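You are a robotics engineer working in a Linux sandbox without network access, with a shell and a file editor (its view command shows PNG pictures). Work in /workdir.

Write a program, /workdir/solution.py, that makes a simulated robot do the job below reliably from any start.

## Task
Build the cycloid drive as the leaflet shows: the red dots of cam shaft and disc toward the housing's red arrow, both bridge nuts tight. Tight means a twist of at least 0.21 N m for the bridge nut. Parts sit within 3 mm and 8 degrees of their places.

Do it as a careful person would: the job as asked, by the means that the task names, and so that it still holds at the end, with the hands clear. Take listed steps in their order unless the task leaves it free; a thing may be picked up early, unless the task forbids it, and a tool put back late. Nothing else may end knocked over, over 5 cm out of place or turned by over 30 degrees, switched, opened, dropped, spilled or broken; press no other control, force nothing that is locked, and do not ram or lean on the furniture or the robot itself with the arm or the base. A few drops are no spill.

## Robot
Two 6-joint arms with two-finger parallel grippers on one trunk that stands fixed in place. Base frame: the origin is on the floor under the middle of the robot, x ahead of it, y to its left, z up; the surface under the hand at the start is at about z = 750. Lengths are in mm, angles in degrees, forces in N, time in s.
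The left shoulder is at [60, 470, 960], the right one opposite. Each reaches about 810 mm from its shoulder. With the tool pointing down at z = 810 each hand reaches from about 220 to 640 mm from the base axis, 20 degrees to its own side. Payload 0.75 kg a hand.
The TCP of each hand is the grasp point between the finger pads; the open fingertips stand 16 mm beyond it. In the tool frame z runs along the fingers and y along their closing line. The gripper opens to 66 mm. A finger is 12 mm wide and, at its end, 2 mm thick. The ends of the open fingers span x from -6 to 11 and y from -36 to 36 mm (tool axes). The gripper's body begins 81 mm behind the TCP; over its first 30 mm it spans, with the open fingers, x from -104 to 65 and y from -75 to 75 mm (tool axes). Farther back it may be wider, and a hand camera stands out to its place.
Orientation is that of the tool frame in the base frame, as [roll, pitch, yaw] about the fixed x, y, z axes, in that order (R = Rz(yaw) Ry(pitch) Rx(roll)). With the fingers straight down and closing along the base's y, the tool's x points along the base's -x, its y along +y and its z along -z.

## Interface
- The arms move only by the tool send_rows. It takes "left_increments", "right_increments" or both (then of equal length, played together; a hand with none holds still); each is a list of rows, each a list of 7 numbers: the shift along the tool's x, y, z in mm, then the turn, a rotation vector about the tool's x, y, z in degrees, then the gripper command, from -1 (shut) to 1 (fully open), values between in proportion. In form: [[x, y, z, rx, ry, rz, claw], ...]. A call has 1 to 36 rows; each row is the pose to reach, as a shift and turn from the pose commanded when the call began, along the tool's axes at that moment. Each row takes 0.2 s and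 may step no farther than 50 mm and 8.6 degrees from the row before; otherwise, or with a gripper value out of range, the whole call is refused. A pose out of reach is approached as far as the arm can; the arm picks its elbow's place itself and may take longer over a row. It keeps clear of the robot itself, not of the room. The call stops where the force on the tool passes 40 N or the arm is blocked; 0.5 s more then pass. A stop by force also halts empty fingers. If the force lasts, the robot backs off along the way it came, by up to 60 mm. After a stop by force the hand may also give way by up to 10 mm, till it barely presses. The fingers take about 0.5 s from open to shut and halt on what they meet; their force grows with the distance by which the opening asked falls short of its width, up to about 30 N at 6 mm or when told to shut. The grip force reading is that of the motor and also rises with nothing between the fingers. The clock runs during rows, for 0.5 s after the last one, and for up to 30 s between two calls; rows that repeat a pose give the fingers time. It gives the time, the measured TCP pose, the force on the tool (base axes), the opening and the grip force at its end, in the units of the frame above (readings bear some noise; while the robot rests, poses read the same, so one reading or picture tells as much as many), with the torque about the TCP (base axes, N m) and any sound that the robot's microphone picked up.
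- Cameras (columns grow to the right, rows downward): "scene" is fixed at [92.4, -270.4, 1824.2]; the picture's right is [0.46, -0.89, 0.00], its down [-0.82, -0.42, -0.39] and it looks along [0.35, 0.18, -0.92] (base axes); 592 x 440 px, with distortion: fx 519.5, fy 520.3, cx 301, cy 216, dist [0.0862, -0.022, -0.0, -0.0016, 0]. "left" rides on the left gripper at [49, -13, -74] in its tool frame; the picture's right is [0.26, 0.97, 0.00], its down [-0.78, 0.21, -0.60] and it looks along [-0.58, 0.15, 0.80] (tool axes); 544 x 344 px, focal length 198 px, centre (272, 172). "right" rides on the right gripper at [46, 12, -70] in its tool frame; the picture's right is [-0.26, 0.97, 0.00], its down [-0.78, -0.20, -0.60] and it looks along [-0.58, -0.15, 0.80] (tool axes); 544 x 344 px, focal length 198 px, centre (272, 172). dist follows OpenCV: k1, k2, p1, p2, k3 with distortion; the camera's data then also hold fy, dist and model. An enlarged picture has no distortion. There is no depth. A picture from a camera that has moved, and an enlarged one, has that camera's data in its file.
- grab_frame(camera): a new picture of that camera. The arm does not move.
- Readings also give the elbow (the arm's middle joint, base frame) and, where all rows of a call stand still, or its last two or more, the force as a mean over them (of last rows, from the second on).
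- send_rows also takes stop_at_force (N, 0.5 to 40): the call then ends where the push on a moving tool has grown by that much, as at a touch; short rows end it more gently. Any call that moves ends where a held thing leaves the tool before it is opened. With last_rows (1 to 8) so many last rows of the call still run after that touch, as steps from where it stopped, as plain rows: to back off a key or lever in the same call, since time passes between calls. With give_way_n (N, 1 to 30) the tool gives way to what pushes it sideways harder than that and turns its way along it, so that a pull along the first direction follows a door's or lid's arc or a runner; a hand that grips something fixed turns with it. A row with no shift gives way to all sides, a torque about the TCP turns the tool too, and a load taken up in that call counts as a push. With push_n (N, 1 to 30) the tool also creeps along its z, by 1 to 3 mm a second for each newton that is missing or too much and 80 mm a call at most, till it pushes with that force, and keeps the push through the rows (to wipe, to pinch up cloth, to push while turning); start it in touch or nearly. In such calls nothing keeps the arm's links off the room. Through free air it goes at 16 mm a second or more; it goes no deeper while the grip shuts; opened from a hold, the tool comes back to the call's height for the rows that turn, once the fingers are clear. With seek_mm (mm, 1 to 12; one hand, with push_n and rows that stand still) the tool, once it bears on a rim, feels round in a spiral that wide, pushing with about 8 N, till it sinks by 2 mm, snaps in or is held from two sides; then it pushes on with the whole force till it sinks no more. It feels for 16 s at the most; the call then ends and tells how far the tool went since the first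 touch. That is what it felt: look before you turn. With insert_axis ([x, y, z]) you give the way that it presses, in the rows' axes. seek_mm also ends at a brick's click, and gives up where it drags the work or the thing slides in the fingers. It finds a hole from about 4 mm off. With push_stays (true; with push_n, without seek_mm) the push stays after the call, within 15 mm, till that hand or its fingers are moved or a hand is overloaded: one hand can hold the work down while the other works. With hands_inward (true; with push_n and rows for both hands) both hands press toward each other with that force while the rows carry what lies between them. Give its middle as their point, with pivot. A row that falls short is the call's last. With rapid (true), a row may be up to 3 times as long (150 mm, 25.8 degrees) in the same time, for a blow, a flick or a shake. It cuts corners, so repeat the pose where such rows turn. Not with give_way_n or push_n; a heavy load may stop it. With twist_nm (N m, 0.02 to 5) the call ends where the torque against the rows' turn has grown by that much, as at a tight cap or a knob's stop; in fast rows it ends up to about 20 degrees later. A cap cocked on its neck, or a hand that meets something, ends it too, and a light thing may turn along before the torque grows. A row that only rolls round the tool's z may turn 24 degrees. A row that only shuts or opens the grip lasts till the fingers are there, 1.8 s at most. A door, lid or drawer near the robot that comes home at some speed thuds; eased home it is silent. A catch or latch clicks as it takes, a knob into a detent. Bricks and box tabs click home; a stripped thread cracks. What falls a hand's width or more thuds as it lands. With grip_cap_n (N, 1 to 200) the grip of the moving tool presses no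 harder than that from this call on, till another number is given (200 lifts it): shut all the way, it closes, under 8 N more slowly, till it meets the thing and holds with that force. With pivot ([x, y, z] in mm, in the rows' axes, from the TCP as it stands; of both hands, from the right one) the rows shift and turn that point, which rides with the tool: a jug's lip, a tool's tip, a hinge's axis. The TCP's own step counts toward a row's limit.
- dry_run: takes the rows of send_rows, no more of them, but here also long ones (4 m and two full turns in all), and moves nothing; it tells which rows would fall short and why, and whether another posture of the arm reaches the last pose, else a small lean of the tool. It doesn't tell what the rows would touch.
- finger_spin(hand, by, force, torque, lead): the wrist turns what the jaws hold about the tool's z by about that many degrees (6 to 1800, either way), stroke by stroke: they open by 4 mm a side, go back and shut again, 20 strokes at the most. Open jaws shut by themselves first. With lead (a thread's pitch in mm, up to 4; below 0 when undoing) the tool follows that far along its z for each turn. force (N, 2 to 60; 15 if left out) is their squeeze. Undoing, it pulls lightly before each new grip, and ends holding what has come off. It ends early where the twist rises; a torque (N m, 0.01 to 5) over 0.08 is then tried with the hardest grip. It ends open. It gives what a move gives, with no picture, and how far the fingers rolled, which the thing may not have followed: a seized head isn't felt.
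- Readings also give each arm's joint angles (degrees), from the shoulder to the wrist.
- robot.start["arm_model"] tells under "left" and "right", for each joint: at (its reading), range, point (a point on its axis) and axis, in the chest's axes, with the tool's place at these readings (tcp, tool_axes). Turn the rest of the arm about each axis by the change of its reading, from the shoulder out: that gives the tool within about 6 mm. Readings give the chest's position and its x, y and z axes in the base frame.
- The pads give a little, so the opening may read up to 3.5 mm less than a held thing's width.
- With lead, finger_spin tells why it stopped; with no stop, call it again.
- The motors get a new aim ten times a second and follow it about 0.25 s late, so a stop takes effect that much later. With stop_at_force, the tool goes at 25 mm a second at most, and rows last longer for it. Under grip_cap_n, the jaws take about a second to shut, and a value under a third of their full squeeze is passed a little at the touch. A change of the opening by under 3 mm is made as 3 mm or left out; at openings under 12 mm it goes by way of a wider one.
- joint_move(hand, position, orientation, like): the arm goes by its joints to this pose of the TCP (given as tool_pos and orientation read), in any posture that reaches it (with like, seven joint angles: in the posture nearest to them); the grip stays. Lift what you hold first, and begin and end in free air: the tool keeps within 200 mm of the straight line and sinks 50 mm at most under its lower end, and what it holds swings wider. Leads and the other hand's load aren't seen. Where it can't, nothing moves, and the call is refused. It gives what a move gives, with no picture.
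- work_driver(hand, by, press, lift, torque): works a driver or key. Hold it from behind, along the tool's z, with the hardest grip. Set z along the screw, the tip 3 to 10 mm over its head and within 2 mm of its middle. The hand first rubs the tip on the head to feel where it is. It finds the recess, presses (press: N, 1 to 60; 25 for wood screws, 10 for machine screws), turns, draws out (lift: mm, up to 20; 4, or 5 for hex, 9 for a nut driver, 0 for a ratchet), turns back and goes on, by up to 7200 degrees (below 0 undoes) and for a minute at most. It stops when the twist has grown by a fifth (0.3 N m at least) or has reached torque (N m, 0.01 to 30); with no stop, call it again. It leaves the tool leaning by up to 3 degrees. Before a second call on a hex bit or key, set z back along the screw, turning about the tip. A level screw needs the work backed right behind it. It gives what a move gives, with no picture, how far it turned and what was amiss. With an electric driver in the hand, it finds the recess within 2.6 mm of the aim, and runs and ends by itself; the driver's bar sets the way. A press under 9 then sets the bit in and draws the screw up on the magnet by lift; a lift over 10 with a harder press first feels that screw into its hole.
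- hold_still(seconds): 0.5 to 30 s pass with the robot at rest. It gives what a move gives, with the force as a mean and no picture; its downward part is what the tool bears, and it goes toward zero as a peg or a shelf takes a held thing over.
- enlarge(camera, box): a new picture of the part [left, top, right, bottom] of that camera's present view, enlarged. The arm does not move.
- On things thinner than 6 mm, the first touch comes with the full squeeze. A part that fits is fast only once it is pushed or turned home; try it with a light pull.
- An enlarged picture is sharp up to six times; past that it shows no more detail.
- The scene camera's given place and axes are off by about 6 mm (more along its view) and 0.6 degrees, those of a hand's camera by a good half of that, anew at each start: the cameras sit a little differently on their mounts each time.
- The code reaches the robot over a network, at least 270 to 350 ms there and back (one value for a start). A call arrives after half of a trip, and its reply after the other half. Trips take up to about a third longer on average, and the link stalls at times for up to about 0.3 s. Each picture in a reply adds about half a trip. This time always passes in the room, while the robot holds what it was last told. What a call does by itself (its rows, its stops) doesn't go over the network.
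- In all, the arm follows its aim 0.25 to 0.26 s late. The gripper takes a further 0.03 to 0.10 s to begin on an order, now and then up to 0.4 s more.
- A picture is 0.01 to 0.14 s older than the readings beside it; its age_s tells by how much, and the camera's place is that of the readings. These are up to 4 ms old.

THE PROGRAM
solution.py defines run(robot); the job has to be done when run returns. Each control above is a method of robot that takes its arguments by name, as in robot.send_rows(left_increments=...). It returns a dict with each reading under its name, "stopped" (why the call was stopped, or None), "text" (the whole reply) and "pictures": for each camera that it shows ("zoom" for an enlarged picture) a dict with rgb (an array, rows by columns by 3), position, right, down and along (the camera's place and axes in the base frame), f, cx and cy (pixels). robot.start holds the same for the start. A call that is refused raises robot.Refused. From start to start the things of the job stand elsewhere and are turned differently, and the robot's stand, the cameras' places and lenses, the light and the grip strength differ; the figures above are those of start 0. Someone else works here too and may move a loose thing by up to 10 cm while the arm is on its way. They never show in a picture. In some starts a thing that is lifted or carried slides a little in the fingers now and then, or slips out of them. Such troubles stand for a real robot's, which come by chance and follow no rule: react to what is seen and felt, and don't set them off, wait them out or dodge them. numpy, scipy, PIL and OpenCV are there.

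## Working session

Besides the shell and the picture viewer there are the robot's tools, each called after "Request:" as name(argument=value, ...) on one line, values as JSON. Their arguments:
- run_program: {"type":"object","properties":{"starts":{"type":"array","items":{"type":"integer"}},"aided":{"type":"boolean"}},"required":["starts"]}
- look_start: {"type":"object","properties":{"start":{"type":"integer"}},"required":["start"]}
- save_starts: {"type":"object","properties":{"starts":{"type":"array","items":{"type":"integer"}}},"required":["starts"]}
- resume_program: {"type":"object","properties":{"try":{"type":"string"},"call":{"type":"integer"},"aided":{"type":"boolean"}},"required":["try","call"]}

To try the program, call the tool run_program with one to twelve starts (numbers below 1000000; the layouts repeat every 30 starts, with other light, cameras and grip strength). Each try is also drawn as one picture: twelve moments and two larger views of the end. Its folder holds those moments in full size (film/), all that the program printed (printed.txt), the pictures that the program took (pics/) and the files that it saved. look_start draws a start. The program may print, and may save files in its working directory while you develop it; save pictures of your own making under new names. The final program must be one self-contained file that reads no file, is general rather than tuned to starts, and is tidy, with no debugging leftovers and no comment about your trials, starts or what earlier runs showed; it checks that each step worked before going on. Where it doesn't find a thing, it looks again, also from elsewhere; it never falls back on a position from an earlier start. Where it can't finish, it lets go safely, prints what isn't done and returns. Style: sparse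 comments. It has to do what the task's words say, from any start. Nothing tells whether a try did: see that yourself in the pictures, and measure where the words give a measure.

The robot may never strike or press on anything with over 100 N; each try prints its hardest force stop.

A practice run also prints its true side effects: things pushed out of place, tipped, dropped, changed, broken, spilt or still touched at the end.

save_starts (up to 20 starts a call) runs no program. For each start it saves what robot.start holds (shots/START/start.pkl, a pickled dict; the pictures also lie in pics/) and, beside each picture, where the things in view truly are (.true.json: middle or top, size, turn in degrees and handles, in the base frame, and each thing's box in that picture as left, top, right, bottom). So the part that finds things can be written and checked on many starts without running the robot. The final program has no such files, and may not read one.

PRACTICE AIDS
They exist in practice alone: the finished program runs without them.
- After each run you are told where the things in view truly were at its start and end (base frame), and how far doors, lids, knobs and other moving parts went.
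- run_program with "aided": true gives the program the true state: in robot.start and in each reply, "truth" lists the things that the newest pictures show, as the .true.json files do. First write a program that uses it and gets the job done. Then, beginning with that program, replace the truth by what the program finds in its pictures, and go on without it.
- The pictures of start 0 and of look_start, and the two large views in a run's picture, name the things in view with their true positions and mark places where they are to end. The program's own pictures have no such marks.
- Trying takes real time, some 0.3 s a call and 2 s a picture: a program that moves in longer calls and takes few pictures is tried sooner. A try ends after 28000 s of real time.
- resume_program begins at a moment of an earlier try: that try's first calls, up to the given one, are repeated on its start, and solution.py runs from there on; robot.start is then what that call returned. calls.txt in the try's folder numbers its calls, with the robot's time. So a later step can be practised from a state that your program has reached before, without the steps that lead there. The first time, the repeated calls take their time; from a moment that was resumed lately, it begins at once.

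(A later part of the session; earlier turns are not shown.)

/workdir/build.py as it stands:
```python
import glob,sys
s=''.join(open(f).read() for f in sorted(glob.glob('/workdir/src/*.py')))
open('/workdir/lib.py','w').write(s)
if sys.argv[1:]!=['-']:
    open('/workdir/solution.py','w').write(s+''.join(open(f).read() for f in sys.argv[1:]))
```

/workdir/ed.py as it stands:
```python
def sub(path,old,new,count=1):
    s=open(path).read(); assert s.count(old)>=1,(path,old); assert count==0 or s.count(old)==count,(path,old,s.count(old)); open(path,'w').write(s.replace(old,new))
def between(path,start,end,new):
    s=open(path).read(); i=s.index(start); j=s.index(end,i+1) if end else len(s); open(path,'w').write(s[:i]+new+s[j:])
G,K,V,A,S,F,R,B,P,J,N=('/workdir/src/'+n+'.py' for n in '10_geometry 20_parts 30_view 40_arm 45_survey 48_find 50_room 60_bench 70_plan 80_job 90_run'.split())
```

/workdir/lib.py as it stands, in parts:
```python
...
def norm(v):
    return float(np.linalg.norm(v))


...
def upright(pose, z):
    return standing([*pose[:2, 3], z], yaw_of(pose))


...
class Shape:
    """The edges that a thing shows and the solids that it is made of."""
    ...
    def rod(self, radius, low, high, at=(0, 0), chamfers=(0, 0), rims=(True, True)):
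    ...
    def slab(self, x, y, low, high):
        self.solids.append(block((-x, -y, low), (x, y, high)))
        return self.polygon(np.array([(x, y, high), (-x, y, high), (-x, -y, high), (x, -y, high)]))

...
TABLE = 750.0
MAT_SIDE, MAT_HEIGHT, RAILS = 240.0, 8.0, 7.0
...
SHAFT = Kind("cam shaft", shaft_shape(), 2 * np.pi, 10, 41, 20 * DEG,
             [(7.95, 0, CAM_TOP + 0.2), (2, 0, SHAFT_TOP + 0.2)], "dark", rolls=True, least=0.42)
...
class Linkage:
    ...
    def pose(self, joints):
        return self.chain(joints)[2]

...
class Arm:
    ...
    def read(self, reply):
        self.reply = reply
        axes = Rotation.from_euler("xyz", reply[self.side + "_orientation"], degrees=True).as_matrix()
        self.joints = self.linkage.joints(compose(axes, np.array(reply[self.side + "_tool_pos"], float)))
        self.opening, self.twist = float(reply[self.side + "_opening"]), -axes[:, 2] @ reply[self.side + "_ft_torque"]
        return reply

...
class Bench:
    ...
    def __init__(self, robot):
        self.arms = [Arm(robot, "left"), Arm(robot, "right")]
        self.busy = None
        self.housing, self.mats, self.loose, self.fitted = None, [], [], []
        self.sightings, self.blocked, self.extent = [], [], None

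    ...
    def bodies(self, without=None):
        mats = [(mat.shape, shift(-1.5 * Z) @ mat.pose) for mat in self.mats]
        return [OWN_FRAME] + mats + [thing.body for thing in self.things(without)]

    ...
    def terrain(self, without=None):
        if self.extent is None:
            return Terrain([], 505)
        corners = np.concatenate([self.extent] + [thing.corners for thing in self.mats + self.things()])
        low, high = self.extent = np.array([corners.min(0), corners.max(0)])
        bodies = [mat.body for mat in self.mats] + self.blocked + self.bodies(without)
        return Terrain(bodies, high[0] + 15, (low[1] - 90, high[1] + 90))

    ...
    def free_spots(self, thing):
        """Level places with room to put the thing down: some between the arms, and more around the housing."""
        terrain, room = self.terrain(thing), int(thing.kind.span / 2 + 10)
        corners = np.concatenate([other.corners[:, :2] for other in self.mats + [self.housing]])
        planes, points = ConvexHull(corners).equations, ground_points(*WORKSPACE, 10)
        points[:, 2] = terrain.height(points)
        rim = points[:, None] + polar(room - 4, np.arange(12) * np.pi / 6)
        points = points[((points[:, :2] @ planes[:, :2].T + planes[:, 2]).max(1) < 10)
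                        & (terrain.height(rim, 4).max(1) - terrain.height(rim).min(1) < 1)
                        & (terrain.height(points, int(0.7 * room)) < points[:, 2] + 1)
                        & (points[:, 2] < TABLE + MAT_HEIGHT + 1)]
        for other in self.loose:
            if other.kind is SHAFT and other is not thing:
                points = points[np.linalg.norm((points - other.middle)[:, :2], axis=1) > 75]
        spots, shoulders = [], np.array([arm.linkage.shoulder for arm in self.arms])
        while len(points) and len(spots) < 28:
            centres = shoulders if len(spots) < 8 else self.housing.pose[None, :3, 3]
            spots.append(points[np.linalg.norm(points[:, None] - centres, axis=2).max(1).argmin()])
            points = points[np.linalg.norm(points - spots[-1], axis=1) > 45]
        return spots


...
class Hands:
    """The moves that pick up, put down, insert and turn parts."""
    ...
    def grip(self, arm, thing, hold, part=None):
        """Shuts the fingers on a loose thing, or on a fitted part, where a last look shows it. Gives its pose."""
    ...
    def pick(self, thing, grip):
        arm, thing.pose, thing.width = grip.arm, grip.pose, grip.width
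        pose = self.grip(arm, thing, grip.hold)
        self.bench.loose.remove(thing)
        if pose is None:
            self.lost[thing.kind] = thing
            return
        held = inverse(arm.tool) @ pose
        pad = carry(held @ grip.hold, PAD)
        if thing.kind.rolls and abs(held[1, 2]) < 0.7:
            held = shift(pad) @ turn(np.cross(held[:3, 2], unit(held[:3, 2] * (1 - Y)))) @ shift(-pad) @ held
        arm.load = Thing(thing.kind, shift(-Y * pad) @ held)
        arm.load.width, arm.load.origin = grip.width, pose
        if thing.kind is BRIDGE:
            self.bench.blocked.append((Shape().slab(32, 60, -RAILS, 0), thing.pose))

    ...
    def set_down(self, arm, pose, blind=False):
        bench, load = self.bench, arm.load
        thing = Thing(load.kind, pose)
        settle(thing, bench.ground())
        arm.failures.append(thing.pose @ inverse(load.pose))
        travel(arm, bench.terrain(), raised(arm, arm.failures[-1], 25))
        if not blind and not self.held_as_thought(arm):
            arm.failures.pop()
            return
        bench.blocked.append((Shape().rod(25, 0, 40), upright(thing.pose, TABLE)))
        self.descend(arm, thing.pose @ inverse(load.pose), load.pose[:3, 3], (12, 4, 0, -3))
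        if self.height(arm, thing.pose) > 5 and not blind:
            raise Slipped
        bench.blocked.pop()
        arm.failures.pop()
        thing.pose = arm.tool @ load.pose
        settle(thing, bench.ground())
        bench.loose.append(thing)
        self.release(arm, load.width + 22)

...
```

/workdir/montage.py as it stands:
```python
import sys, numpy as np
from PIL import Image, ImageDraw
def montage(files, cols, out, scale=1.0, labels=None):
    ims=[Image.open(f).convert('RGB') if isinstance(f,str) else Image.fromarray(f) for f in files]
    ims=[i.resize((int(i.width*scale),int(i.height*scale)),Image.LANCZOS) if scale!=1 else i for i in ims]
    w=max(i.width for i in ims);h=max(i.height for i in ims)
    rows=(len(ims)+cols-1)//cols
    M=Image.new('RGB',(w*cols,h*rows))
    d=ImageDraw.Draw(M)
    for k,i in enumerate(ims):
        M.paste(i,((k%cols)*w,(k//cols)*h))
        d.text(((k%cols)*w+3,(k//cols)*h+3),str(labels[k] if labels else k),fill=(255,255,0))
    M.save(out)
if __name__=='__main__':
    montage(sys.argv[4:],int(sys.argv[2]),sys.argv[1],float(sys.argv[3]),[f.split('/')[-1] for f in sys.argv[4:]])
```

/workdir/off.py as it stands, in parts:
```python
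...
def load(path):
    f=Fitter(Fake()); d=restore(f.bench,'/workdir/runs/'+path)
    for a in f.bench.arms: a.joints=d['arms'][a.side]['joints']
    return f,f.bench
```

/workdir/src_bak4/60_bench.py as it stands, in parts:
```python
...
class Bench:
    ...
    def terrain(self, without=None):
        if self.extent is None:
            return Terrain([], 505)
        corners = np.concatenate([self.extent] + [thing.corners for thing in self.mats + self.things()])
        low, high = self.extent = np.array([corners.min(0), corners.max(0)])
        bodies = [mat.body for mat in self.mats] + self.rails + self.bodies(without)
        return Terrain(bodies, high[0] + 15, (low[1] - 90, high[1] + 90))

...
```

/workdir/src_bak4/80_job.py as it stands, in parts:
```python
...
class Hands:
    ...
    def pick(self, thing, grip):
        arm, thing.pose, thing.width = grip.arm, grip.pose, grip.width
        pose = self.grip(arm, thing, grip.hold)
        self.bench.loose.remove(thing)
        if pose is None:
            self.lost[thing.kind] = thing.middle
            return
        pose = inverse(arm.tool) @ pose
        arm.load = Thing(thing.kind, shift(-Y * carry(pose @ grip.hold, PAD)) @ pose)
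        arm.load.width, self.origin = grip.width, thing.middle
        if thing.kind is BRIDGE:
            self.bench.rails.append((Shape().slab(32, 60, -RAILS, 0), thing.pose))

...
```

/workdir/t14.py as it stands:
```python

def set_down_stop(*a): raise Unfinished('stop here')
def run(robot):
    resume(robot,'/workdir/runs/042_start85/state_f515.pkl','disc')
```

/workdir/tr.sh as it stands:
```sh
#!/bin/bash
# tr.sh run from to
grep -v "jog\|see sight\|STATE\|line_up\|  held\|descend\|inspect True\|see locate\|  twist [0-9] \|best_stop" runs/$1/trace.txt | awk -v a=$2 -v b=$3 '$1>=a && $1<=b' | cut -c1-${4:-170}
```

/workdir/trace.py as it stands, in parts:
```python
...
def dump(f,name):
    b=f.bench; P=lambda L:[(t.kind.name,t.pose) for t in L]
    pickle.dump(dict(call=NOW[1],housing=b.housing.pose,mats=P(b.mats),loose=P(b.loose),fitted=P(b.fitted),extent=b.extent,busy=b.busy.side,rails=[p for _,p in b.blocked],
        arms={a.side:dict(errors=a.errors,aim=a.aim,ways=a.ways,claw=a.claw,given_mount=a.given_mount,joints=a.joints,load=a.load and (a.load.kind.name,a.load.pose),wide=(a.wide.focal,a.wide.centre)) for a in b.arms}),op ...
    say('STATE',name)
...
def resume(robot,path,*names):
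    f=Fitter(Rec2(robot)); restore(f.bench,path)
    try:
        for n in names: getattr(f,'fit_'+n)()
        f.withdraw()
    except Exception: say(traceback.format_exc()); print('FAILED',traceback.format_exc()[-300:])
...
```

```bash
cd /workdir && cat > /tmp/e.py <<'EOF'
exec(open('/workdir/ed.py').read())
sub(J,"arm.load.width, arm.load.origin = grip.width, pose","arm.load.width, arm.load.origin = grip.width, pose if thing.kind.rolls or pose[2, 2] > 0 else None")
sub(J,"self.bench.blocked.append((Shape().slab(32, 60, -RAILS, 0), thing.pose))","self.bench.rails.append((Shape().slab(32, 60, -RAILS, 0), thing.pose))")
sub(J,"bench.blocked.append((Shape().rod(25, 0, 40), upright(thing.pose, TABLE)))","bench.bad_spots.append(thing.middle)")
sub(J,"bench.blocked.pop()","bench.bad_spots.pop()")
sub(B,"self.sightings, self.blocked, self.extent = [], [], None","self.sightings, self.rails, self.bad_spots, self.extent = [], [], [], None")
sub(B,"+ self.blocked + self.bodies(without)","+ self.rails + self.bodies(without)")
sub(B,"""        for other in self.loose:
            if other.kind is SHAFT and other is not thing:
                points = points[np.linalg.norm((points - other.middle)[:, :2], axis=1) > 75]
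""","""        shafts = [(other.middle, 75) for other in self.loose if other.kind is SHAFT and other is not thing]
        for centre, distance in shafts + [(spot, 25 + room) for spot in self.bad_spots]:
            points = points[np.linalg.norm((points - centre)[:, :2], axis=1) > distance]
""")
EOF
python3 /tmp/e.py; sed -i 's/b\.blocked/b.rails/g' trace.py; grep -n "blocked" src/* t1[1-4].py; python3 build.py trace.py t14.py
```

```text
t13.py:8:        if t.kind is NUT and t.middle[0]>400: b.loose.remove(t); b.blocked.append(t.body)
```

Request:
resume_program(try="042_start85", call=515)

```text
start 85: the program ran to its end; ended at 1200 s after 73 calls; force stops 0; side effects: none; picture: runs/044_start85/film.png
truly, at the start (base frame, mm): drive housing middle [387.0, 4.0, 786.0], turned -155.0 degrees; ring pin middle [289.0, 427.0, 756.0], turned 4.0 degrees; ring pin middle [502.0, 395.0, 771.0], turned 67.0 degrees; ring pin middle [326.0, 425.0, 763.0], turned -128.0 degrees; ring pin middle [258.0, 347.0, 756.0], turned 91.0 degrees; ring pin middle [483.0, 264.0, 771.0], turned 25.0 degrees; ring pin middle [346.0, 391.0, 771.0], turned -41.0 degrees; ring pin middle [287.0, 315.0, 771.0], turned -109.0 degrees; ring pin middle [472.0, 419.0, 763.0], turned 68.0 degrees; ring pin middle [281.0, 285.0, 771.0], turned 17.0 degrees; cam shaft middle [532.0, 269.0, 778.0], turned 3.0 degrees; bronze bush middle [399.0, 156.0, 764.0], turned 128.0 degrees; lobed disc middle [303.0, -184.0, 768.0], turned 59.0 degrees; output flange middle [381.0, -393.0, 779.0], turned 169.0 degrees; bridge plate middle [460.0, -293.0, 770.0], turned -85.0 degrees; bridge nut middle [337.0, 336.0, 765.0], turned -116.0 degrees
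truly, at the end (base frame, mm): drive housing middle [387.0, 4.0, 786.0], turned -155.0 degrees; ring pin middle [419.0, -28.0, 781.0], turned 179.0 degrees; ring pin middle [432.0, 0.0, 781.0], turned 46.0 degrees; ring pin middle [368.0, 45.0, 781.0], turned -174.0 degrees; ring pin middle [391.0, -41.0, 781.0], turned 16.0 degrees; ring pin middle [361.0, -34.0, 781.0], turned 20.0 degrees; ring pin middle [424.0, 29.0, 781.0], turned -48.0 degrees; ring pin middle [398.0, 47.0, 781.0], turned -117.0 degrees; ring pin middle [343.0, -8.0, 781.0], turned -28.0 degrees; ring pin middle [346.0, 23.0, 781.0], turned -7.0 degrees; cam shaft middle [385.0, 6.0, 796.0], turned -151.0 degrees; bronze bush middle [385.0, 6.0, 786.0], turned 132.0 degrees; lobed disc middle [385.0, 6.0, 786.0], turned -155.0 degrees; output flange middle [381.0, -394.0, 779.0], turned 169.0 degrees; bridge plate middle [460.0, -293.0, 770.0], turned -85.0 degrees; bridge nut middle [337.0, 336.0, 765.0], turned -116.0 degrees
```

```bash
cd /workdir && ./tr.sh 044_start85 0 2000 220; cat > t14.py <<'EOF'

def run(robot):
    resume(robot,'/workdir/runs/042_start80/state_f390.pkl','shaft')
EOF
python3 build.py trace.py t14.py; ls runs/042_start80/state*
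```

```text
  1053 #522   study lobed disc k0 n2 sc 0.95 [ 412.77 -162.41  760.01] lean 179.8 d [  0.27   0.73  12.01 178.35  23.01   0.07]
  1053 #522   any_grip 5.0 right width 29.0 at [27. -4.  2.] hand tilt 45
  1060 #525   see grip lobed disc k2 sc 0.95 sh 0.65 d [ 1.35  0.49  1.18 -0.41  0.17 -0.16]
  1068 #529   grip right lobed disc [ 413. -162.  760.] lean 180 tilt 135 [ 1.   -0.36 -0.81  0.36  0.04 -0.75] F[-1. -1.  2.] op27.0
  1096 #537   tumble [(array([ 320., -240.,  800.]), 71)] hand tilt 64 F[ -4. -10.   2.] op44.7
  1138 #561   sweep 12 views
  1138 #561   collect cpu 6 ['lobed disc'] [(319, -213, 768, 0, 0.91)]
  1138 #561   collect cpu 6 ['lobed disc'] [(319, -213, 768, 0, 0.91)]
  1138 #561   search_near lobed disc [ 320.   -240.    800.19]
  1147 #565   study lobed disc k3 n2 sc 0.93 [ 319.23 -211.13  767.89] lean 0.2 d [-0.08  1.45 -0.11 -0.16 -0.07 -0.02]
  1147 #565   any_grip 1.6 right width 38.8 at [-0.  0. 14.] hand tilt 0
  1156 #568   see grip lobed disc k5 sc 0.90 sh 0.97 d [ 0.86  0.73  0.9  -0.31 -0.12 -0.04]
  1164 #572   grip right lobed disc [ 319. -211.  768.] lean 0 tilt 0 [-0.82 -0.48 -0.77  0.03 -0.26  0.06] F[-4. -2.  6.] op38.1
  1184 #581   enter True 19.2 [-0.11 -0.09 16.52  0.67  0.02]
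  1187 #582   press True [ 0.68  0.94 -0.09  0.2  -0.14] F[ 4.  5. 12.] op38.1
  1187 #583   level True 0.3
  1187 #583   seat True [ 0.13  0.17 -0.13  0.19 -0.18]
  1187 #583   insert True F[ 4.  5. 12.] op38.1
  1192 #587   locate (array([-0.27,  0.62, -0.36]), 0.4) lobed disc yaw -0.3 None
  1192 #587   confirm True
  1192 #587   install DONE lobed disc cpu 9
runs/042_start80/state_f168.pkl
runs/042_start80/state_f188.pkl
runs/042_start80/state_f210.pkl
runs/042_start80/state_f235.pkl
runs/042_start80/state_f255.pkl
runs/042_start80/state_f279.pkl
runs/042_start80/state_f299.pkl
runs/042_start80/state_f325.pkl
runs/042_start80/state_f347.pkl
runs/042_start80/state_f371.pkl
runs/042_start80/state_f390.pkl
runs/042_start80/state_pins.pkl
```

Request:
resume_program(try="042_start80", call=390)

```text
start 80: the program ran to its end; ended at 1000 s after 79 calls; force stops 0; side effects: none; picture: runs/045_start80/film.png
truly, at the start (base frame, mm): drive housing middle [318.0, -152.0, 786.0], turned 60.0 degrees; ring pin middle [343.0, 252.0, 771.0], turned 174.0 degrees; ring pin middle [400.0, 146.0, 771.0], turned 161.0 degrees; ring pin middle [376.0, 269.0, 763.0], turned -53.0 degrees; ring pin middle [441.0, 271.0, 763.0], turned -84.0 degrees; ring pin middle [204.0, 227.0, 756.0], turned 101.0 degrees; ring pin middle [359.0, 90.0, 771.0], turned 11.0 degrees; ring pin middle [244.0, 160.0, 771.0], turned -15.0 degrees; ring pin middle [333.0, 103.0, 771.0], turned -4.0 degrees; ring pin middle [287.0, 136.0, 771.0], turned 111.0 degrees; cam shaft middle [195.0, 39.0, 759.0], turned 116.0 degrees; bronze bush middle [459.0, 28.0, 768.0], turned 65.0 degrees; lobed disc middle [307.0, -379.0, 768.0], turned -12.0 degrees; output flange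 middle [325.0, -497.0, 779.0], turned -67.0 degrees; bridge plate middle [430.0, -421.0, 770.0], turned -82.0 degrees; bridge nut middle [288.0, 269.0, 759.0], turned 3.0 degrees
truly, at the end (base frame, mm): drive housing middle [318.0, -152.0, 786.0], turned 60.0 degrees; ring pin middle [274.0, -144.0, 781.0], turned -53.0 degrees; ring pin middle [289.0, -118.0, 781.0], turned 131.0 degrees; ring pin middle [279.0, -175.0, 781.0], turned 51.0 degrees; ring pin middle [318.0, -106.0, 781.0], turned -129.0 degrees; ring pin middle [347.0, -118.0, 781.0], turned 36.0 degrees; ring pin middle [302.0, -194.0, 781.0], turned 160.0 degrees; ring pin middle [357.0, -175.0, 781.0], turned -61.0 degrees; ring pin middle [333.0, -194.0, 781.0], turned -20.0 degrees; ring pin middle [362.0, -144.0, 781.0], turned 95.0 degrees; cam shaft middle [321.0, -153.0, 796.0], turned 60.0 degrees; bronze bush middle [459.0, 28.0, 768.0], turned 65.0 degrees; lobed disc middle [307.0, -379.0, 768.0], turned -12.0 degrees; output flange middle [325.0, -497.0, 779.0], turned -67.0 degrees; bridge plate middle [430.0, -421.0, 770.0], turned -82.0 degrees; bridge nut middle [288.0, 269.0, 759.0], turned 3.0 degrees
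```

```bash
cd /workdir && ./tr.sh 045_start80 0 2000 200
```

```text
   836 #399   study cam shaft k0 n2 sc 0.69 [190.35  35.34 753.87] lean 90.0 d [-0.17  0.15 -2.23  2.96  1.41  0.14]
   836 #399   any_grip 26.6 right width 18 at [ 3.  0. 18.] hand tilt 25
   848 #403   see grip cam shaft k2 sc 0.62 sh 0.77 d [-1.01  1.17 -3.35  0.48 -1.96  0.06]
   871 #416   grip right cam shaft [190.  35. 756.] lean 90 tilt 110 [-1.87 -0.7  -2.25 -0.21 -0.43  0.36] F[-3. -8. 10.] op16.6
   880 #418   inspect False [18.36 -2.37 33.45] [ 0.7  -0.02  0.71]
   880 #418   set_down [ 360.   -467.85  764.  ] 90 0
   901 #426   set_down [410.   112.15 764.  ] 90 0
   918 #431   study cam shaft k5 n2 sc 0.67 [410.81 139.71 763.83] lean 89.2 d [ -0.06  -1.95  -0.64   0.71 -25.22  -0.71]
   918 #431   any_grip 15.9 left width 10 at [ 1.  0. 42.] hand tilt 45
   928 #434   see grip cam shaft k7 sc 0.73 sh 1.00 d [ 0.25 -1.19  2.12 -0.48 -0.84 -0.36]
   938 #439   grip left cam shaft [411. 140. 764.] lean 90 tilt 45 [-0.17  0.04  1.2   0.3   0.22 -0.12] F[1. 2. 5.] op8.8
   959 #448   enter True 7.8 [ 0.57 -0.29  5.26  0.35  0.05]
   961 #449   press True [ 0.65 -0.52 -1.18  0.13  0.34] F[-1.  3.  6.] op8.8
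   961 #450   level True 0.9
   961 #450   seat True [ 0.42 -0.32 -1.03  0.8  -0.05]
   961 #450   insert True F[-1.  3.  6.] op8.8
   966 #454   locate (array([ 0.2 , -0.34, -1.58]), 0.5) cam shaft yaw 105.5 None
   966 #454   confirm True
   966 #454   install DONE cam shaft cpu 14
   966 #456   locate (array([ 0.36, -0.28, -1.62]), 0.5) cam shaft yaw 105.4 None
   979 #459   see grip cam shaft k23 sc 0.80 sh 0.86 d [ 0.58 -0.09 -0.29 -0.25  0.04  0.29]
   986 #463   grip right cam shaft [ 310. -156.  796.] lean 0 tilt 0 [-0.28  0.25 -1.75  0.51 -0.42 -0.16] F[-4. -4.  1.] op8.8
   994 #466   twist -105
   994 #468   locate (array([-0.35,  0.37, -0.26]), 0.3) cam shaft yaw -1.0 None
```

```bash
cd /workdir; cat es.py; for s in 61 69 84 86 68 71 78 82 83 89; do echo -n "$s: "; grep "STATE flange" runs/042_start$s/trace.txt | tr '\n' ' '; awk '/STATE flange/{f=1} /STATE bridge/{f=0} f&&/ enter /{n++} END{print n}' runs/042_start$s/trace.txt; done; cat > t14.py <<'EOF'

def run(robot):
    d=os.path.basename(os.getcwd()).split('_')[1]
    resume(robot,f'/workdir/runs/042_{d}/state_flange.pkl','bridge')
_cb=Hands.centre_bridge
EOF
python3 build.py trace.py t14.py
```

```text
import sys,glob,re,collections
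for pre in sys.argv[1:]:
    S=collections.defaultdict(list)
    for r in sorted(glob.glob(f'/workdir/runs/{pre}_start*')):
        k=None;n=0
        for l in open(r+'/trace.txt'):
            m=re.search(r'  grip (left|right) ([a-z ]+) \[',l)
            if m: k=m.group(2)
            if re.search(r'  (seat|start_thread) (True|False)',l):
                n+=1
                if ' True' in l: S[k].append(n); n=0
    for k,v in S.items(): print(pre,k,dict(sorted(collections.Counter(v).items())))
61:   1269 #659 STATE flange 16
69:   1670 #836 STATE flange 7
84:   1165 #596 STATE flange 6
86:   1134 #563 STATE flange 6
68:   1426 #752 STATE flange 1
71:    978 #510 STATE flange 2
78:   1102 #579 STATE flange 5
82:    929 #493 STATE flange 1
83:    885 #473 STATE flange 1
89:   1089 #563 STATE flange 3
```

Request:
resume_program(try="042_start61", call=659)

```text
start 61: the program ran to its end; ended at 1383 s after 69 calls; force stops 0; side effects: none; picture: runs/046_start61/film.png
truly, at the start (base frame, mm): drive housing middle [319.0, -23.0, 786.0], turned 32.0 degrees; ring pin middle [305.0, 189.0, 771.0], turned 20.0 degrees; ring pin middle [376.0, 291.0, 771.0], turned -170.0 degrees; ring pin middle [335.0, 377.0, 756.0], turned -5.0 degrees; ring pin middle [295.0, 374.0, 763.0], turned 26.0 degrees; ring pin middle [412.0, 278.0, 771.0], turned 144.0 degrees; ring pin middle [413.0, 322.0, 771.0], turned -168.0 degrees; ring pin middle [296.0, 312.0, 771.0], turned -64.0 degrees; ring pin middle [464.0, 367.0, 763.0], turned -117.0 degrees; ring pin middle [366.0, 208.0, 771.0], turned 176.0 degrees; cam shaft middle [468.0, 79.0, 759.0], turned -175.0 degrees; bronze bush middle [491.0, 169.0, 768.0], turned -78.0 degrees; lobed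 disc middle [338.0, -241.0, 767.0], turned -135.0 degrees; output flange middle [357.0, -431.0, 779.0], turned -82.0 degrees; bridge plate middle [478.0, -385.0, 770.0], turned -97.0 degrees; bridge nut middle [472.0, 299.0, 765.0], turned -113.0 degrees
truly, at the end (base frame, mm): drive housing middle [319.0, -23.0, 786.0], turned 32.0 degrees; ring pin middle [313.0, -68.0, 781.0], turned 4.0 degrees; ring pin middle [309.0, 21.0, 781.0], turned 162.0 degrees; ring pin middle [343.0, -62.0, 781.0], turned 4.0 degrees; ring pin middle [285.0, -53.0, 781.0], turned -151.0 degrees; ring pin middle [340.0, 16.0, 781.0], turned 114.0 degrees; ring pin middle [274.0, -25.0, 781.0], turned 144.0 degrees; ring pin middle [283.0, 4.0, 781.0], turned -92.0 degrees; ring pin middle [362.0, -38.0, 781.0], turned -161.0 degrees; ring pin middle [361.0, -7.0, 781.0], turned 116.0 degrees; cam shaft middle [321.0, -26.0, 796.0], turned 33.0 degrees; bronze bush middle [321.0, -27.0, 786.0], turned -105.0 degrees; lobed disc middle [320.0, -26.0, 786.0], turned 31.0 degrees; output flange middle [319.0, -24.0, 799.0], turned -59.0 degrees; bridge plate middle [319.0, -24.0, 807.0], turned -148.0 degrees; bridge nut middle [472.0, 299.0, 765.0], turned -113.0 degrees
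```

```bash
cd /workdir; grep -v "jog\|STATE\|descend" runs/046_start61/trace.txt | cut -c1-170; ls runs/046_start61/*.jpg | head -40
```

```text
  1287 #667   study bridge plate k0 n2 sc 0.92 [ 478.38 -387.8   769.73] lean 1.3 d [ 0.95 -0.07 -0.27 -0.56 -1.21 -0.  ]
  1287 #667   any_grip 0.7 right width 45.2 at [0. 0. 4.] hand tilt 0
  1292 #670   see grip bridge plate k2 sc 0.93 sh 0.80 d [ 0.46  0.11  0.31 -0.01 -0.21  0.18]
  1300 #674   grip right bridge plate [ 478. -388.  770.] lean 0 tilt 0 [-1.7  -0.07 -2.42 -0.09  0.09  0.04] F[-5. -0.  4.] op45.4
  1300 #674   best_stop right 0.3 seat [322. -25. 802.] 0
  1300 #674   best_stop right 0.3 seat [322. -25. 802.] 0
  1304 #676   held bridge plate k3 sc 0.86 sh 0.75 d [ 0.67  0.72 -0.49  0.58  0.47  0.08]
  1304 #676   inspect True [ 4.25  0.75 17.21] [-0.01  0.01 -1.  ]
  1304 #677   see sight_housing housing k4 sc 0.80 sh 0.18 d [ 0.15 -0.06 -0.15 -0.    0.    0.  ]
  1316 #684   line_up [0.63 1.79 5.73] bend 60
  1316 #685   see centre_bridge shaft end k5 sc 0.57 sh 1.00 d [-0.47 -1.25  0.03  0.02 -0.04  0.  ]
  1320 #688   line_up [0.66 1.66 5.82] bend 60
  1320 #689   see centre_bridge shaft end k6 sc 0.58 sh 1.00 d [-0.23 -1.3   0.03  0.02 -0.04  0.  ]
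  1320 #689   line_up [0.93 1.65 6.01] bend 60
  1331 #692   wiggle F[-1. -1. -1.] op45.4
  1331 #692   enter True 19.05 [-1.12 -1.1   9.12  1.5   0.06]
  1332 #694   held bridge plate k7 sc 0.89 sh 0.70 d [-0.44  0.06 -0.35  0.25 -6.36  0.16]
  1332 #694   inspect False [ 4.14  0.82 16.87] [ 0.1   0.01 -0.99]
  1332 #694   level False 5.4
  1335 #695   seat False [ 1.26 -0.13 22.24  0.05  0.01]
  1337 #697   held bridge plate k8 sc 0.86 sh 0.72 d [-0.02  0.02 -0.05 -0.18  0.12 -0.  ]
  1337 #697   inspect True [ 4.11  0.83 16.82] [ 0.1   0.01 -1.  ]
  1337 #698   see sight_housing housing k9 sc 0.79 sh 0.19 d [ 0.29  0.22 -0.04  0.02  0.   -0.09]
  1343 #701   line_up [0.56 1.74 6.68] bend 52
  1343 #702   see centre_bridge shaft end k10 sc 0.60 sh 1.00 d [-0.28 -0.5   0.03  0.01 -0.05  0.  ]
  1346 #704   line_up [0.74 1.37 7.16] bend 52
  1346 #705   see centre_bridge shaft end k11 sc 0.55 sh 1.00 d [-0.5  -0.71  0.03  0.01 -0.05 -0.  ]
  1356 #711   line_up [0.95 0.72 7.17] bend 52
  1356 #712   see centre_bridge shaft end k12 sc 0.56 sh 1.00 d [-0.49 -0.68  0.03  0.   -0.05 -0.  ]
  1365 #718   line_up [0.38 0.75 5.  ] bend 52
  1367 #719   enter True 19.05 [-1.44 -1.27 14.69  1.04  0.05]
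  1369 #721   held bridge plate k13 sc 0.88 sh 0.71 d [ 0.05 -0.03  0.13  0.17 -0.13  0.01]
  1369 #721   inspect True [ 4.17  0.81 16.95] [ 0.1   0.01 -0.99]
  1369 #721   level True 1.3
  1372 #722   press True [-1.36 -0.96  0.79  0.17  0.07] F[ 0. -0. 12.] op45.4
  1372 #723   held bridge plate k14 sc 0.90 sh 0.60 d [ 0.06 -0.01 -0.04  0.23  0.11  0.01]
  1372 #723   inspect True [ 4.23  0.81 16.91] [ 0.1   0.02 -0.99]
  1372 #723   level True 0.2
  1372 #723   seat True [-1.04 -1.19  0.9   0.25  0.02]
  1372 #723   insert True F[ 0. -0. 12.] op45.4
  1378 #726   see sight_housing housing k15 sc 0.74 sh 0.29 d [-0.06 -0.14 -0.13  0.05 -0.06  0.03]
  1378 #727   see locate bridge plate k16 sc 0.91 sh 0.71 d [-1.01 -1.11  1.5  -0.79  0.47 -0.11]
  1378 #727   locate (array([ 0.42, -1.44,  1.5 ]), 0.9) bridge plate yaw 179.9 None
  1378 #727   confirm True
  1378 #727   install DONE bridge plate cpu 4
runs/046_start61/k000_study.jpg
runs/046_start61/k001_study.jpg
runs/046_start61/k002_grip.jpg
runs/046_start61/k003_held.jpg
runs/046_start61/k004_sight_housing.jpg
runs/046_start61/k005_centre_bridge.jpg
runs/046_start61/k006_centre_bridge.jpg
runs/046_start61/k007_held.jpg
runs/046_start61/k008_held.jpg
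runs/046_start61/k009_sight_housing.jpg
runs/046_start61/k010_centre_bridge.jpg
runs/046_start61/k011_centre_bridge.jpg
runs/046_start61/k012_centre_bridge.jpg
runs/046_start61/k013_held.jpg
runs/046_start61/k014_held.jpg
runs/046_start61/k015_sight_housing.jpg
runs/046_start61/k016_locate.jpg
```

```bash
cd /workdir && R=runs/046_start61; python3 montage.py v/m.png 3 0.8 $R/k005* $R/k006* $R/k010* $R/k011* $R/k012* $R/k013*; cat src/40_arm.py
```

```text
# ---------------------------------------------------------------- the arms

UPPER_ARM, FOREARM, HAND = 305.94, 300.0, 199.8
LOWEST = np.array([-150, -50, 20, -150, 8, -168]) * DEG
HIGHEST = np.array([150, 79, 150, 150, 118, 168]) * DEG
FULL_OPENING = 66.0

# A joint stops short of its aim by its play, which grows with the load, and droops under the load.
PLAY = np.array([0.12, 0.17, 0.17, 0.13, 0.17, 0.13]) * DEG
PLAY_PER_LOAD = np.array([0, 0.08, 0.08, 0, 0, 0]) * DEG
DROOP_PER_LOAD = np.array([0, 0.14, 0.14, 0.5, 0.35, 0]) * DEG
SMALL_STEP = np.array([0.05, 0.05, 0.05, 0.2, 0.2, 0.2]) * DEG
SHOULDER = np.eye(6)[1]

# An arm's errors: the joints' offsets, their bending per N m, and a nudge of the camera's mount.
ARM_USUAL = np.r_[np.array([0, 0.15, -0.6, 0, 0, 0, 0, 0, 0.15, 0.27, 0.17, 0]) * DEG, np.zeros(6)]
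ARM_DOUBT = np.r_[np.array([1, 0.7, 0.7, 2.5, 1.7, 3.5, 0, 0.05, 0.08, 0.1, 0.1, 0]) * DEG, [4] * 3, [0.7 * DEG] * 3]


def about(axis, angle):
    c, s = np.cos(angle), np.sin(angle)
    i, j = (axis + 1) % 3, (axis + 2) % 3
    out = np.zeros(np.shape(angle) + (3, 3))
    out[..., axis, axis] = 1
    out[..., i, i], out[..., i, j], out[..., j, i], out[..., j, j] = c, -s, s, c
    return out


def compose(rotation, position):
    pose = np.zeros(np.broadcast_shapes(rotation.shape[:-2], np.shape(position)[:-1]) + (4, 4))
    pose[..., :3, :3], pose[..., :3, 3], pose[..., 3, 3] = rotation, position, 1
    return pose


def pointing_down(yaw, tilt):
    """Tool axes that lean toward yaw by tilt, with the camera on the lower side."""
    return about(2, yaw) @ about(1, np.pi - tilt)


class Linkage:
    """The kinematics of one arm."""

    def __init__(self, shoulder):
        self.shoulder = np.array(shoulder, float)

    def chain(self, joints):
        """The joints' points and axes, and the tool's pose."""
        base = about(2, joints[..., 0])
        upper = base @ about(1, joints[..., 1])
        fore = upper @ about(1, joints[..., 2])
        rolled = fore @ about(2, joints[..., 3])
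        tool = rolled @ about(1, joints[..., 4]) @ about(2, joints[..., 5])
        elbow = self.shoulder + UPPER_ARM * upper[..., 2]
        wrist = elbow + FOREARM * fore[..., 2]
        shoulder = np.broadcast_to(self.shoulder, wrist.shape)
        points = np.stack([shoulder, shoulder, elbow, wrist, wrist, wrist], -2)
        axes = np.stack([base[..., 2], base[..., 1], base[..., 1], fore[..., 2], rolled[..., 1], tool[..., 2]], -2)
        return points, axes, compose(tool, wrist + HAND * tool[..., 2])

    def pose(self, joints):
        return self.chain(joints)[2]

    def joints(self, pose):
        wrist = pose[..., :3, 3] - HAND * pose[..., :3, 2] - self.shoulder
        cosine = ((wrist ** 2).sum(-1) - UPPER_ARM ** 2 - FOREARM ** 2) / (2 * UPPER_ARM * FOREARM)
        bend = np.arccos(np.clip(cosine, -1, 1))
        swing = np.arctan2(wrist[..., 1], wrist[..., 0])
        lift = (np.arctan2(np.hypot(wrist[..., 0], wrist[..., 1]), wrist[..., 2])
                - np.arctan2(FOREARM * np.sin(bend), UPPER_ARM + FOREARM * np.cos(bend)))
        m = np.swapaxes(about(2, swing) @ about(1, lift + bend), -1, -2) @ pose[..., :3, :3]
        return np.stack([swing, lift, bend, np.arctan2(m[..., 1, 2], m[..., 0, 2]),
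                         np.arccos(np.clip(m[..., 2, 2], -1, 1)), np.arctan2(m[..., 2, 1], -m[..., 2, 0])], -1)

    def torques(self, joints):
        """What the arm's own weight puts on each joint, in N m."""
        points, axes, tool = self.chain(joints)
        elbow, wrist = points[..., 2, :], points[..., 3, :]
        masses = [(0.79, 0.3 * self.shoulder + 0.7 * elbow, 2), (0.73, (elbow + wrist) / 2, 3),
                  (0.9, wrist + 70 * tool[..., :3, 2] - 8 * tool[..., :3, 0], 6)]
        total = np.zeros(np.shape(joints))
        for mass, at, count in masses:
            lever = at[..., None, :] - points[..., :count, :]
            total[..., :count] += 0.0098 * mass * (axes[..., :count, 1] * lever[..., 0]
                                                   - axes[..., :count, 0] * lever[..., 1])
        return total

    def slopes(self, joints, point):
        """How a nudge about that point, carried by the tool, follows from the joints."""
        points, axes, _ = self.chain(joints)
        return np.c_[np.cross(axes, point - points), axes].T


def lens_pose(picture):
    axes = np.array([picture[key] for key in ("right", "down", "along")], float).T
    return compose(Rotation.from_matrix(axes).as_matrix(), np.array(picture["position"], float))


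class Stopped(Exception):
    """The robot ended a move early."""


class Arm:
    """One arm. Joints are as the motors read them; poses are where the hand truly is."""

    def __init__(self, robot, side):
        self.robot, self.side = robot, side
        self.sign = 1 if side == "left" else -1
        self.linkage = Linkage((60, 470 * self.sign, 960))
        self.read(robot.start)
        self.aim, self.ways, self.trim = self.joints, np.zeros(6), None
        self.claw = 1.0
        self.load, self.failures, self.barred = None, [], []
        wide = robot.start["pictures"][side]
        self.wide = View(Image(np.asarray(wide["rgb"])), wide["f"], (wide["cx"] - 0.5, wide["cy"] - 0.5), np.eye(4))
        self.given_mount = inverse(self.linkage.pose(self.joints)) @ lens_pose(wide)
        self.errors = ARM_USUAL.copy()

    def read(self, reply):
        self.reply = reply
        axes = Rotation.from_euler("xyz", reply[self.side + "_orientation"], degrees=True).as_matrix()
        self.joints = self.linkage.joints(compose(axes, np.array(reply[self.side + "_tool_pos"], float)))
        self.opening, self.twist = float(reply[self.side + "_opening"]), -axes[:, 2] @ reply[self.side + "_ft_torque"]
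        return reply

    def true_joints(self, joints, errors=None):
        errors = self.errors if errors is None else errors
        return joints + errors[:6] + errors[6:12] * self.linkage.torques(joints)

    def pose_at(self, joints):
        return self.linkage.pose(self.true_joints(joints))

    def joints_for(self, pose):
        joints = self.linkage.joints(pose)
        return 2 * joints - self.true_joints(joints)

    def leeway(self, joints):
        """How far the joints are from their limits, or, as a like angle, the hand from the arm's own foot."""
        reach = np.linalg.norm((self.linkage.pose(joints)[..., :3, 3] - self.linkage.shoulder)[..., :2], axis=-1)
        return np.minimum(np.minimum(joints - LOWEST, HIGHEST - joints).min(-1), (reach - 175) / UPPER_ARM)

    @property
    def tool(self):
        return self.pose_at(self.joints)

    @property
    def mount(self):
        return nudge(self.given_mount, self.errors[12:])

    def picture(self, points=None):
        """A view of the whole field, or enlarged so that it just holds these points."""
        if points is None:
            shot = self.robot.grab_frame(camera=self.side)["pictures"][self.side]
        else:
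            uv, size = self.wide.seen_from(self.tool @ self.mount).project(points), self.wide.size
            box = size * np.clip(((uv.max(0) - uv.min(0)) / size).max(), 1 / 6, 1)
            corner = np.clip((uv.max(0) + uv.min(0) - box) / 2, 0, size - box)
            box = [int(round(v)) for v in (*corner, *(corner + box))]
            shot = self.robot.enlarge(camera=self.side, box=box)["pictures"]["zoom"]
        self.joints = self.linkage.joints(lens_pose(shot) @ inverse(self.given_mount))
        screens = [(finger_solids(self.opening), np.eye(4))] + ([self.load.body] if self.load else [])
        return View(Image(np.asarray(shot["rgb"])), float(shot["f"]), (shot["cx"] - 0.5, shot["cy"] - 0.5),
                    self.tool @ self.mount, [(shape, inverse(self.mount) @ pose) for shape, pose in screens], self)

    def rows_for(self, path):
        steps = inverse(self.linkage.pose(self.aim)) @ self.linkage.pose(np.array(path))
        return np.c_[steps[:, :3, 3], Rotation.from_matrix(steps[:, :3, :3]).as_rotvec(degrees=True)]

    def order(self, rows):
        return {self.side + "_increments": np.c_[rows, np.full(len(rows), self.claw)].tolist()}

    def play(self, rows):
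        return self.read(self.robot.send_rows(**self.order(rows)))["stopped"]

    def may_reach(self, pose):
        """Whether the robot lets the hand come that near to its body."""
        above, there = self.joints_for(np.array([shift(Z * 90) @ pose, shift([-4, 0, -3]) @ pose]))
        text = self.robot.dry_run(**self.order(self.rows_for([*np.linspace(self.aim, above, 9)[1:], there])))["text"]
        return not ("robot's body" in text and "last pose" in text)

    def send(self, path):
        """Plays a list of joint aims, one a row."""
        for first in range(0, len(path), 36):
            rows, self.aim = self.rows_for(path[first:first + 36]), path[first:first + 36][-1]
            reason = self.play(rows)
            lag = gap(self.linkage.pose(self.joints), self.linkage.pose(self.aim))
            if reason or "out of reach" in self.reply["text"] or norm(lag[:3]) > 45 or norm(lag[3:]) > 9 * DEG:
                self.back_off()
                raise Stopped(reason or "a pose was out of reach")

    def stride(self, start, end, pace):
        """Joint aims from start to end, in steps no longer than pace mm."""
        poses = self.linkage.pose(start + np.linspace(0, 1, 9)[:, None] * (end - start))
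        steps = np.array([gap(a, b) for a, b in zip(poses, poses[1:])])
        rows = 8 * max(np.linalg.norm(steps[:, :3], axis=1).max() / pace,
                       np.linalg.norm(steps[:, 3:], axis=1).max() / (min(8.0, pace / 2) * DEG))
        count = int(rows) + 1
        return list(start + (np.arange(1, count + 1) / count)[:, None] * (end - start))

    def lead(self, joints, ways):
        """The aim that brings the joints there when they move these ways."""
        torques = self.linkage.torques(joints)
        return joints + ways * (PLAY + PLAY_PER_LOAD * np.abs(torques)) - DROOP_PER_LOAD * torques

    def go(self, stations, pace=45.0, onward=False):
        """Moves through these joint stations. Onward, it keeps the lead that the aim has now."""
        trim = self.aim - self.lead(self.joints, self.ways) if onward else 0.0
        path, last = [self.aim], self.joints
        for joints, step in zip(stations, np.broadcast_to(pace, len(stations))):
            ways = np.where(np.abs(joints - last) > 0.02 * DEG, np.sign(joints - last), self.ways)
            if (ways != self.ways).any():
                path += self.stride(path[-1], self.lead(last, ways) + trim, 45.0)
            path += self.stride(path[-1], self.lead(joints, ways) + trim, step)
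            last, self.ways, self.trim = joints, ways, None
        self.send(path[1:] + path[-1:])

    def course(self, poses):
        """The aims for a row of closely spaced poses; joints that hardly move on the way get no lead."""
        joints = self.joints_for(poses)
        return self.lead(joints, np.clip(np.gradient(joints, axis=0) / (0.4 * DEG), -1, 1))

    def follow(self, aims):
        self.ways, self.trim = np.zeros(6), None
        self.send(self.stride(self.aim, aims[0], 45.0) + [*aims[1:], aims[-1]])

    def correction(self, pose, point):
        """The step of the shoulder and the wrist that takes a point of the tool to where that pose has it.

        These follow small steps well; the other joints, and a shoulder that turns back, do not.
        """
        step, used, weights = np.zeros(6), [1, 3, 4, 5], np.array([1, 1, 1, 5, 5, 60])
        for _ in range(3):
            now = self.pose_at(self.joints + step)
            miss = np.r_[carry(pose, point) - carry(now, point), turn_of(pose @ inverse(now))]
            slopes = self.linkage.slopes(self.true_joints(self.joints + step), carry(now, point))[:, used]
            step[used] += np.linalg.lstsq(slopes * weights[:, None], miss * weights, rcond=None)[0]
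        return np.maximum(step, np.where(SHOULDER, 0, -np.inf))

    def jog(self, step, pace=4.0):
        """Moves on by a small step. Joints that are to stay get an aim in the middle of their play."""
        trim = self.aim - self.lead(self.joints, self.ways)
        if self.trim is not None:
            trim[3:] = (self.trim + (trim - self.trim) * (self.ways != 0) / 2)[3:]
        self.ways, self.trim = np.clip(step / SMALL_STEP, -1, 1), trim
        start = self.lead(self.joints, self.ways) + trim
        self.send(self.stride(self.aim, start, 45.0) + self.stride(start, start + step, pace) + [start + step])

    def steer(self, pose, point):
        self.jog(self.correction(pose, point))
        return carry(pose, point) - carry(self.tool, point)

    def line_up(self, pose, point):
        """Sets the wrist so that lowering the shoulder alone takes the point to where that pose has it."""
        goal = carry(pose, point)
        for _ in range(6):
            step, height = self.correction(pose, point), carry(self.tool, point)[2] - goal[2]
            if height < 8 and norm((carry(self.pose_at(self.joints + step * SHOULDER), point) - goal)[:2]) < 0.5:
                return
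            step[1] *= 1 - 6 / height if height > 8 else 0
            self.jog(step)

    def sink(self, depth):
        self.jog(SHOULDER * depth / norm((self.tool[:3, 3] - self.linkage.shoulder)[:2]), 2.0)

    def unwind(self):
        self.send([np.r_[self.aim[:5], self.joints[5]]])

    def jump(self, joints):
        """Goes there by an order that doesn't build on the last aim."""
        self.ways, self.trim = np.zeros(6), None
        aim = self.lead(joints, self.ways)
        pose = self.linkage.pose(aim)
        angles = Rotation.from_matrix(pose[:3, :3]).as_euler("xyz", degrees=True)
        self.read(self.robot.joint_move(hand=self.side, position=pose[:3, 3].tolist(), orientation=angles.tolist(),
                                        like=list(self.reply[self.side + "_joint angles"])))
        self.aim = aim

    def back_off(self):
        """Rises from wherever the last order has left the aim, and takes a known aim again."""
        if not self.load:
            self.set_opening(self.opening + 12)
        self.play(np.outer([0, 0, 10, 20, 30, 40, 40], np.r_[self.tool[2, :3], 0, 0, 0]))
        self.jump(np.clip(self.joints, LOWEST, HIGHEST))

    def set_opening(self, opening):
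        self.claw = float(np.clip(2 * opening / FULL_OPENING - 1, -1, 1))

    def open_to(self, opening, rows=3):
        self.set_opening(opening)
        self.send([self.aim] * rows)
```

View /workdir/v/m.png

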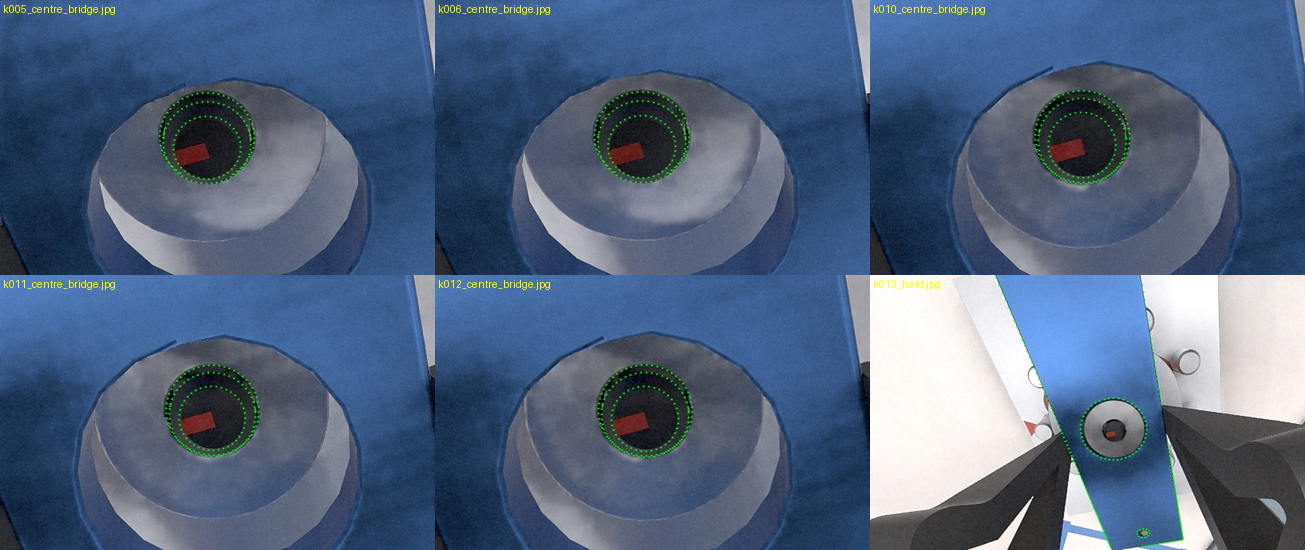

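```bash
cd /workdir && for s in 84 89 69 78; do echo == $s; grep -n "cam shaft yaw\|  twist -\?[0-9]*$\|DONE\|lobed disc yaw\|flange yaw\|mesh" runs/042_start$s/trace.txt | cut -c1-150; done
```

```text
== 84
290:   863 #438   install DONE ring pin cpu 78
326:   933 #470   locate (array([-0.35, -0.3 , -2.05]), 0.4) cam shaft yaw -5.9 None
328:   933 #470   install DONE cam shaft cpu 82
335:   933 #472   locate (array([-0.34, -0.21, -1.95]), 0.4) cam shaft yaw -5.8 None
339:   950 #481   twist 6
344:   950 #483   locate (array([-0.34,  0.45, -1.86]), 0.7) cam shaft yaw -0.8 None
394:  1061 #534   install DONE bush cpu 88
397:  1061 #536   locate (array([ 0.03,  1.28, -2.42]), 1.5) cam shaft yaw -0.4 None
424:  1105 #561   locate (array([ 0.69, -0.72, -0.78]), 0.1) lobed disc yaw -0.1 None
426:  1105 #561   install DONE lobed disc cpu 91
430:  1105 #563   locate (array([ 0.12,  0.38, -2.13]), 0.5) cam shaft yaw -1.3 None
436:  1127 #573   flange yaw 80.9 k121 [ 17.  17. -10. -16. -23. -22. -19. -13. -14. -13. -11.  -5.  -4.  -5.  -5.  -7.  -5.  -9.  -9. -14.  -8.   3. 
459:  1165 #594   locate (array([ 0.35, -0.37, -0.25]), 0.3) output flange yaw -90.1 None
461:  1165 #594   install DONE output flange cpu 95
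464:  1165 #596   locate (array([ 0.19, -0.13, -0.37]), 0.2) cam shaft yaw -3.7 None
555:  1309 #669   install DONE bridge plate cpu 100
617:  1468 #741   install DONE bridge nut cpu 109
== 89
330:   800 #410   install DONE ring pin cpu 94
360:   852 #436   locate (array([ 0.4 ,  0.18, -1.55]), 1.1) cam shaft yaw 3.0 None
362:   852 #436   install DONE cam shaft cpu 97
368:   852 #438   locate (array([ 0.36,  0.42, -1.75]), 0.8) cam shaft yaw 0.4 None
417:   956 #488   install DONE bush cpu 103
420:   956 #490   locate (array([ 0.41, -0.26, -1.03]), 0.7) cam shaft yaw -2.0 None
463:  1029 #529   locate (array([-0.68,  0.74, -0.63]), 0.1) lobed disc yaw 0.4 None
465:  1029 #529   install DONE lobed disc cpu 106
469:  1029 #531   locate (array([-0.6 ,  0.43, -1.07]), 0.8) cam shaft yaw -1.7 None
475:  1053 #541   flange yaw 87.1 k126 [  3.  -3.   4.   5. -10. -15. -14. -13. -17. -21. -18. -19. -18. -23. -18. -22. -22. -21. -23. -21. -26. -25. 
497:  1089 #561   locate (array([ 0.96, -0.55, -0.39]), 0.2) output flange yaw -90.0 None
499:  1089 #561   install DONE output flange cpu 111
502:  1089 #563   locate (array([ 0.23, -0.12, -0.96]), 0.6) cam shaft yaw -3.7 None
555:  1170 #608   install DONE bridge plate cpu 115
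619:  1332 #680   install DONE bridge nut cpu 123
== 69
387:  1258 #622   install DONE ring pin cpu 134
421:  1328 #655   locate (array([-0.07, -0.46, -0.83]), 1.0) cam shaft yaw -1.2 None
423:  1328 #655   install DONE cam shaft cpu 137
429:  1328 #657   locate (array([-0.17, -0.51, -0.63]), 1.0) cam shaft yaw -1.4 None
490:  1511 #742   install DONE bush cpu 147
495:  1516 #747   locate (array([-0.1 ,  0.52,  0.1 ]), 0.6) cam shaft yaw -4.4 None
523:  1570 #773   locate (array([-0.91, -0.92, -0.44]), 0.3) lobed disc yaw 0.3 None
525:  1570 #773   install DONE lobed disc cpu 151
529:  1570 #775   locate (array([-0.33,  0.28, -0.23]), 0.7) cam shaft yaw -7.0 None
533:  1590 #784   twist 7
538:  1593 #789   locate (array([-0.75,  0.93, -1.49]), 1.5) cam shaft yaw 4.7 None
542:  1609 #798   twist -5
545:  1609 #800   locate (array([-0.69, -0.12, -0.02]), 1.3) cam shaft yaw -1.1 None
551:  1629 #810   flange yaw 8.8 k135 [  5.   3.  27.  85.   9.   6.  18.  16. -15.  -6. -23. -25. -27. -23. -20. -19. -15. -19. -16. -18. -14. -13. -
575:  1666 #831   locate (array([-0.52,  0.64, -0.64]), 0.8) output flange yaw 90.0 None
577:  1666 #831   install DONE output flange cpu 157
582:  1670 #836   locate (array([-0.18,  0.08, -0.2 ]), 1.1) cam shaft yaw -0.3 None
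690:  1853 #926   install DONE bridge plate cpu 165
789:  2130 #1044   install DONE bridge nut cpu 183
== 78
337:   830 #434   install DONE ring pin cpu 82
368:   891 #463   locate (array([ 0.11, -0.02, -2.82]), 0.6) cam shaft yaw 0.6 None
370:   891 #463   install DONE cam shaft cpu 85
376:   891 #465   locate (array([ 0.27,  0.07, -2.72]), 0.6) cam shaft yaw 0.7 None
427:   997 #517   install DONE bush cpu 90
430:   997 #519   locate (array([ 0.03, -1.06, -0.86]), 1.3) cam shaft yaw 1.6 None
458:  1046 #546   locate (array([ 0.52,  0.25, -1.04]), 0.1) lobed disc yaw 0.0 None
460:  1046 #546   install DONE lobed disc cpu 93
464:  1046 #548   locate (array([-0.32, -0.14, -1.54]), 1.2) cam shaft yaw -0.0 None
470:  1068 #558   flange yaw 34.7 k104 [-17. -18. -16. -13. -13. -20. -18.   4.  15.   9.   6.  57.  59.  14.   4.  10.  17. -15. -11.  -9. -11. -14. 
492:  1102 #577   locate (array([ 0.39, -1.05, -0.44]), 0.5) output flange yaw 179.8 None
494:  1102 #577   install DONE output flange cpu 98
497:  1102 #579   locate (array([ 0.32, -0.59,  1.38]), 1.4) cam shaft yaw 4.7 None
579:  1231 #649   install DONE bridge plate cpu 103
661:  1449 #748   install DONE bridge nut cpu 114
```

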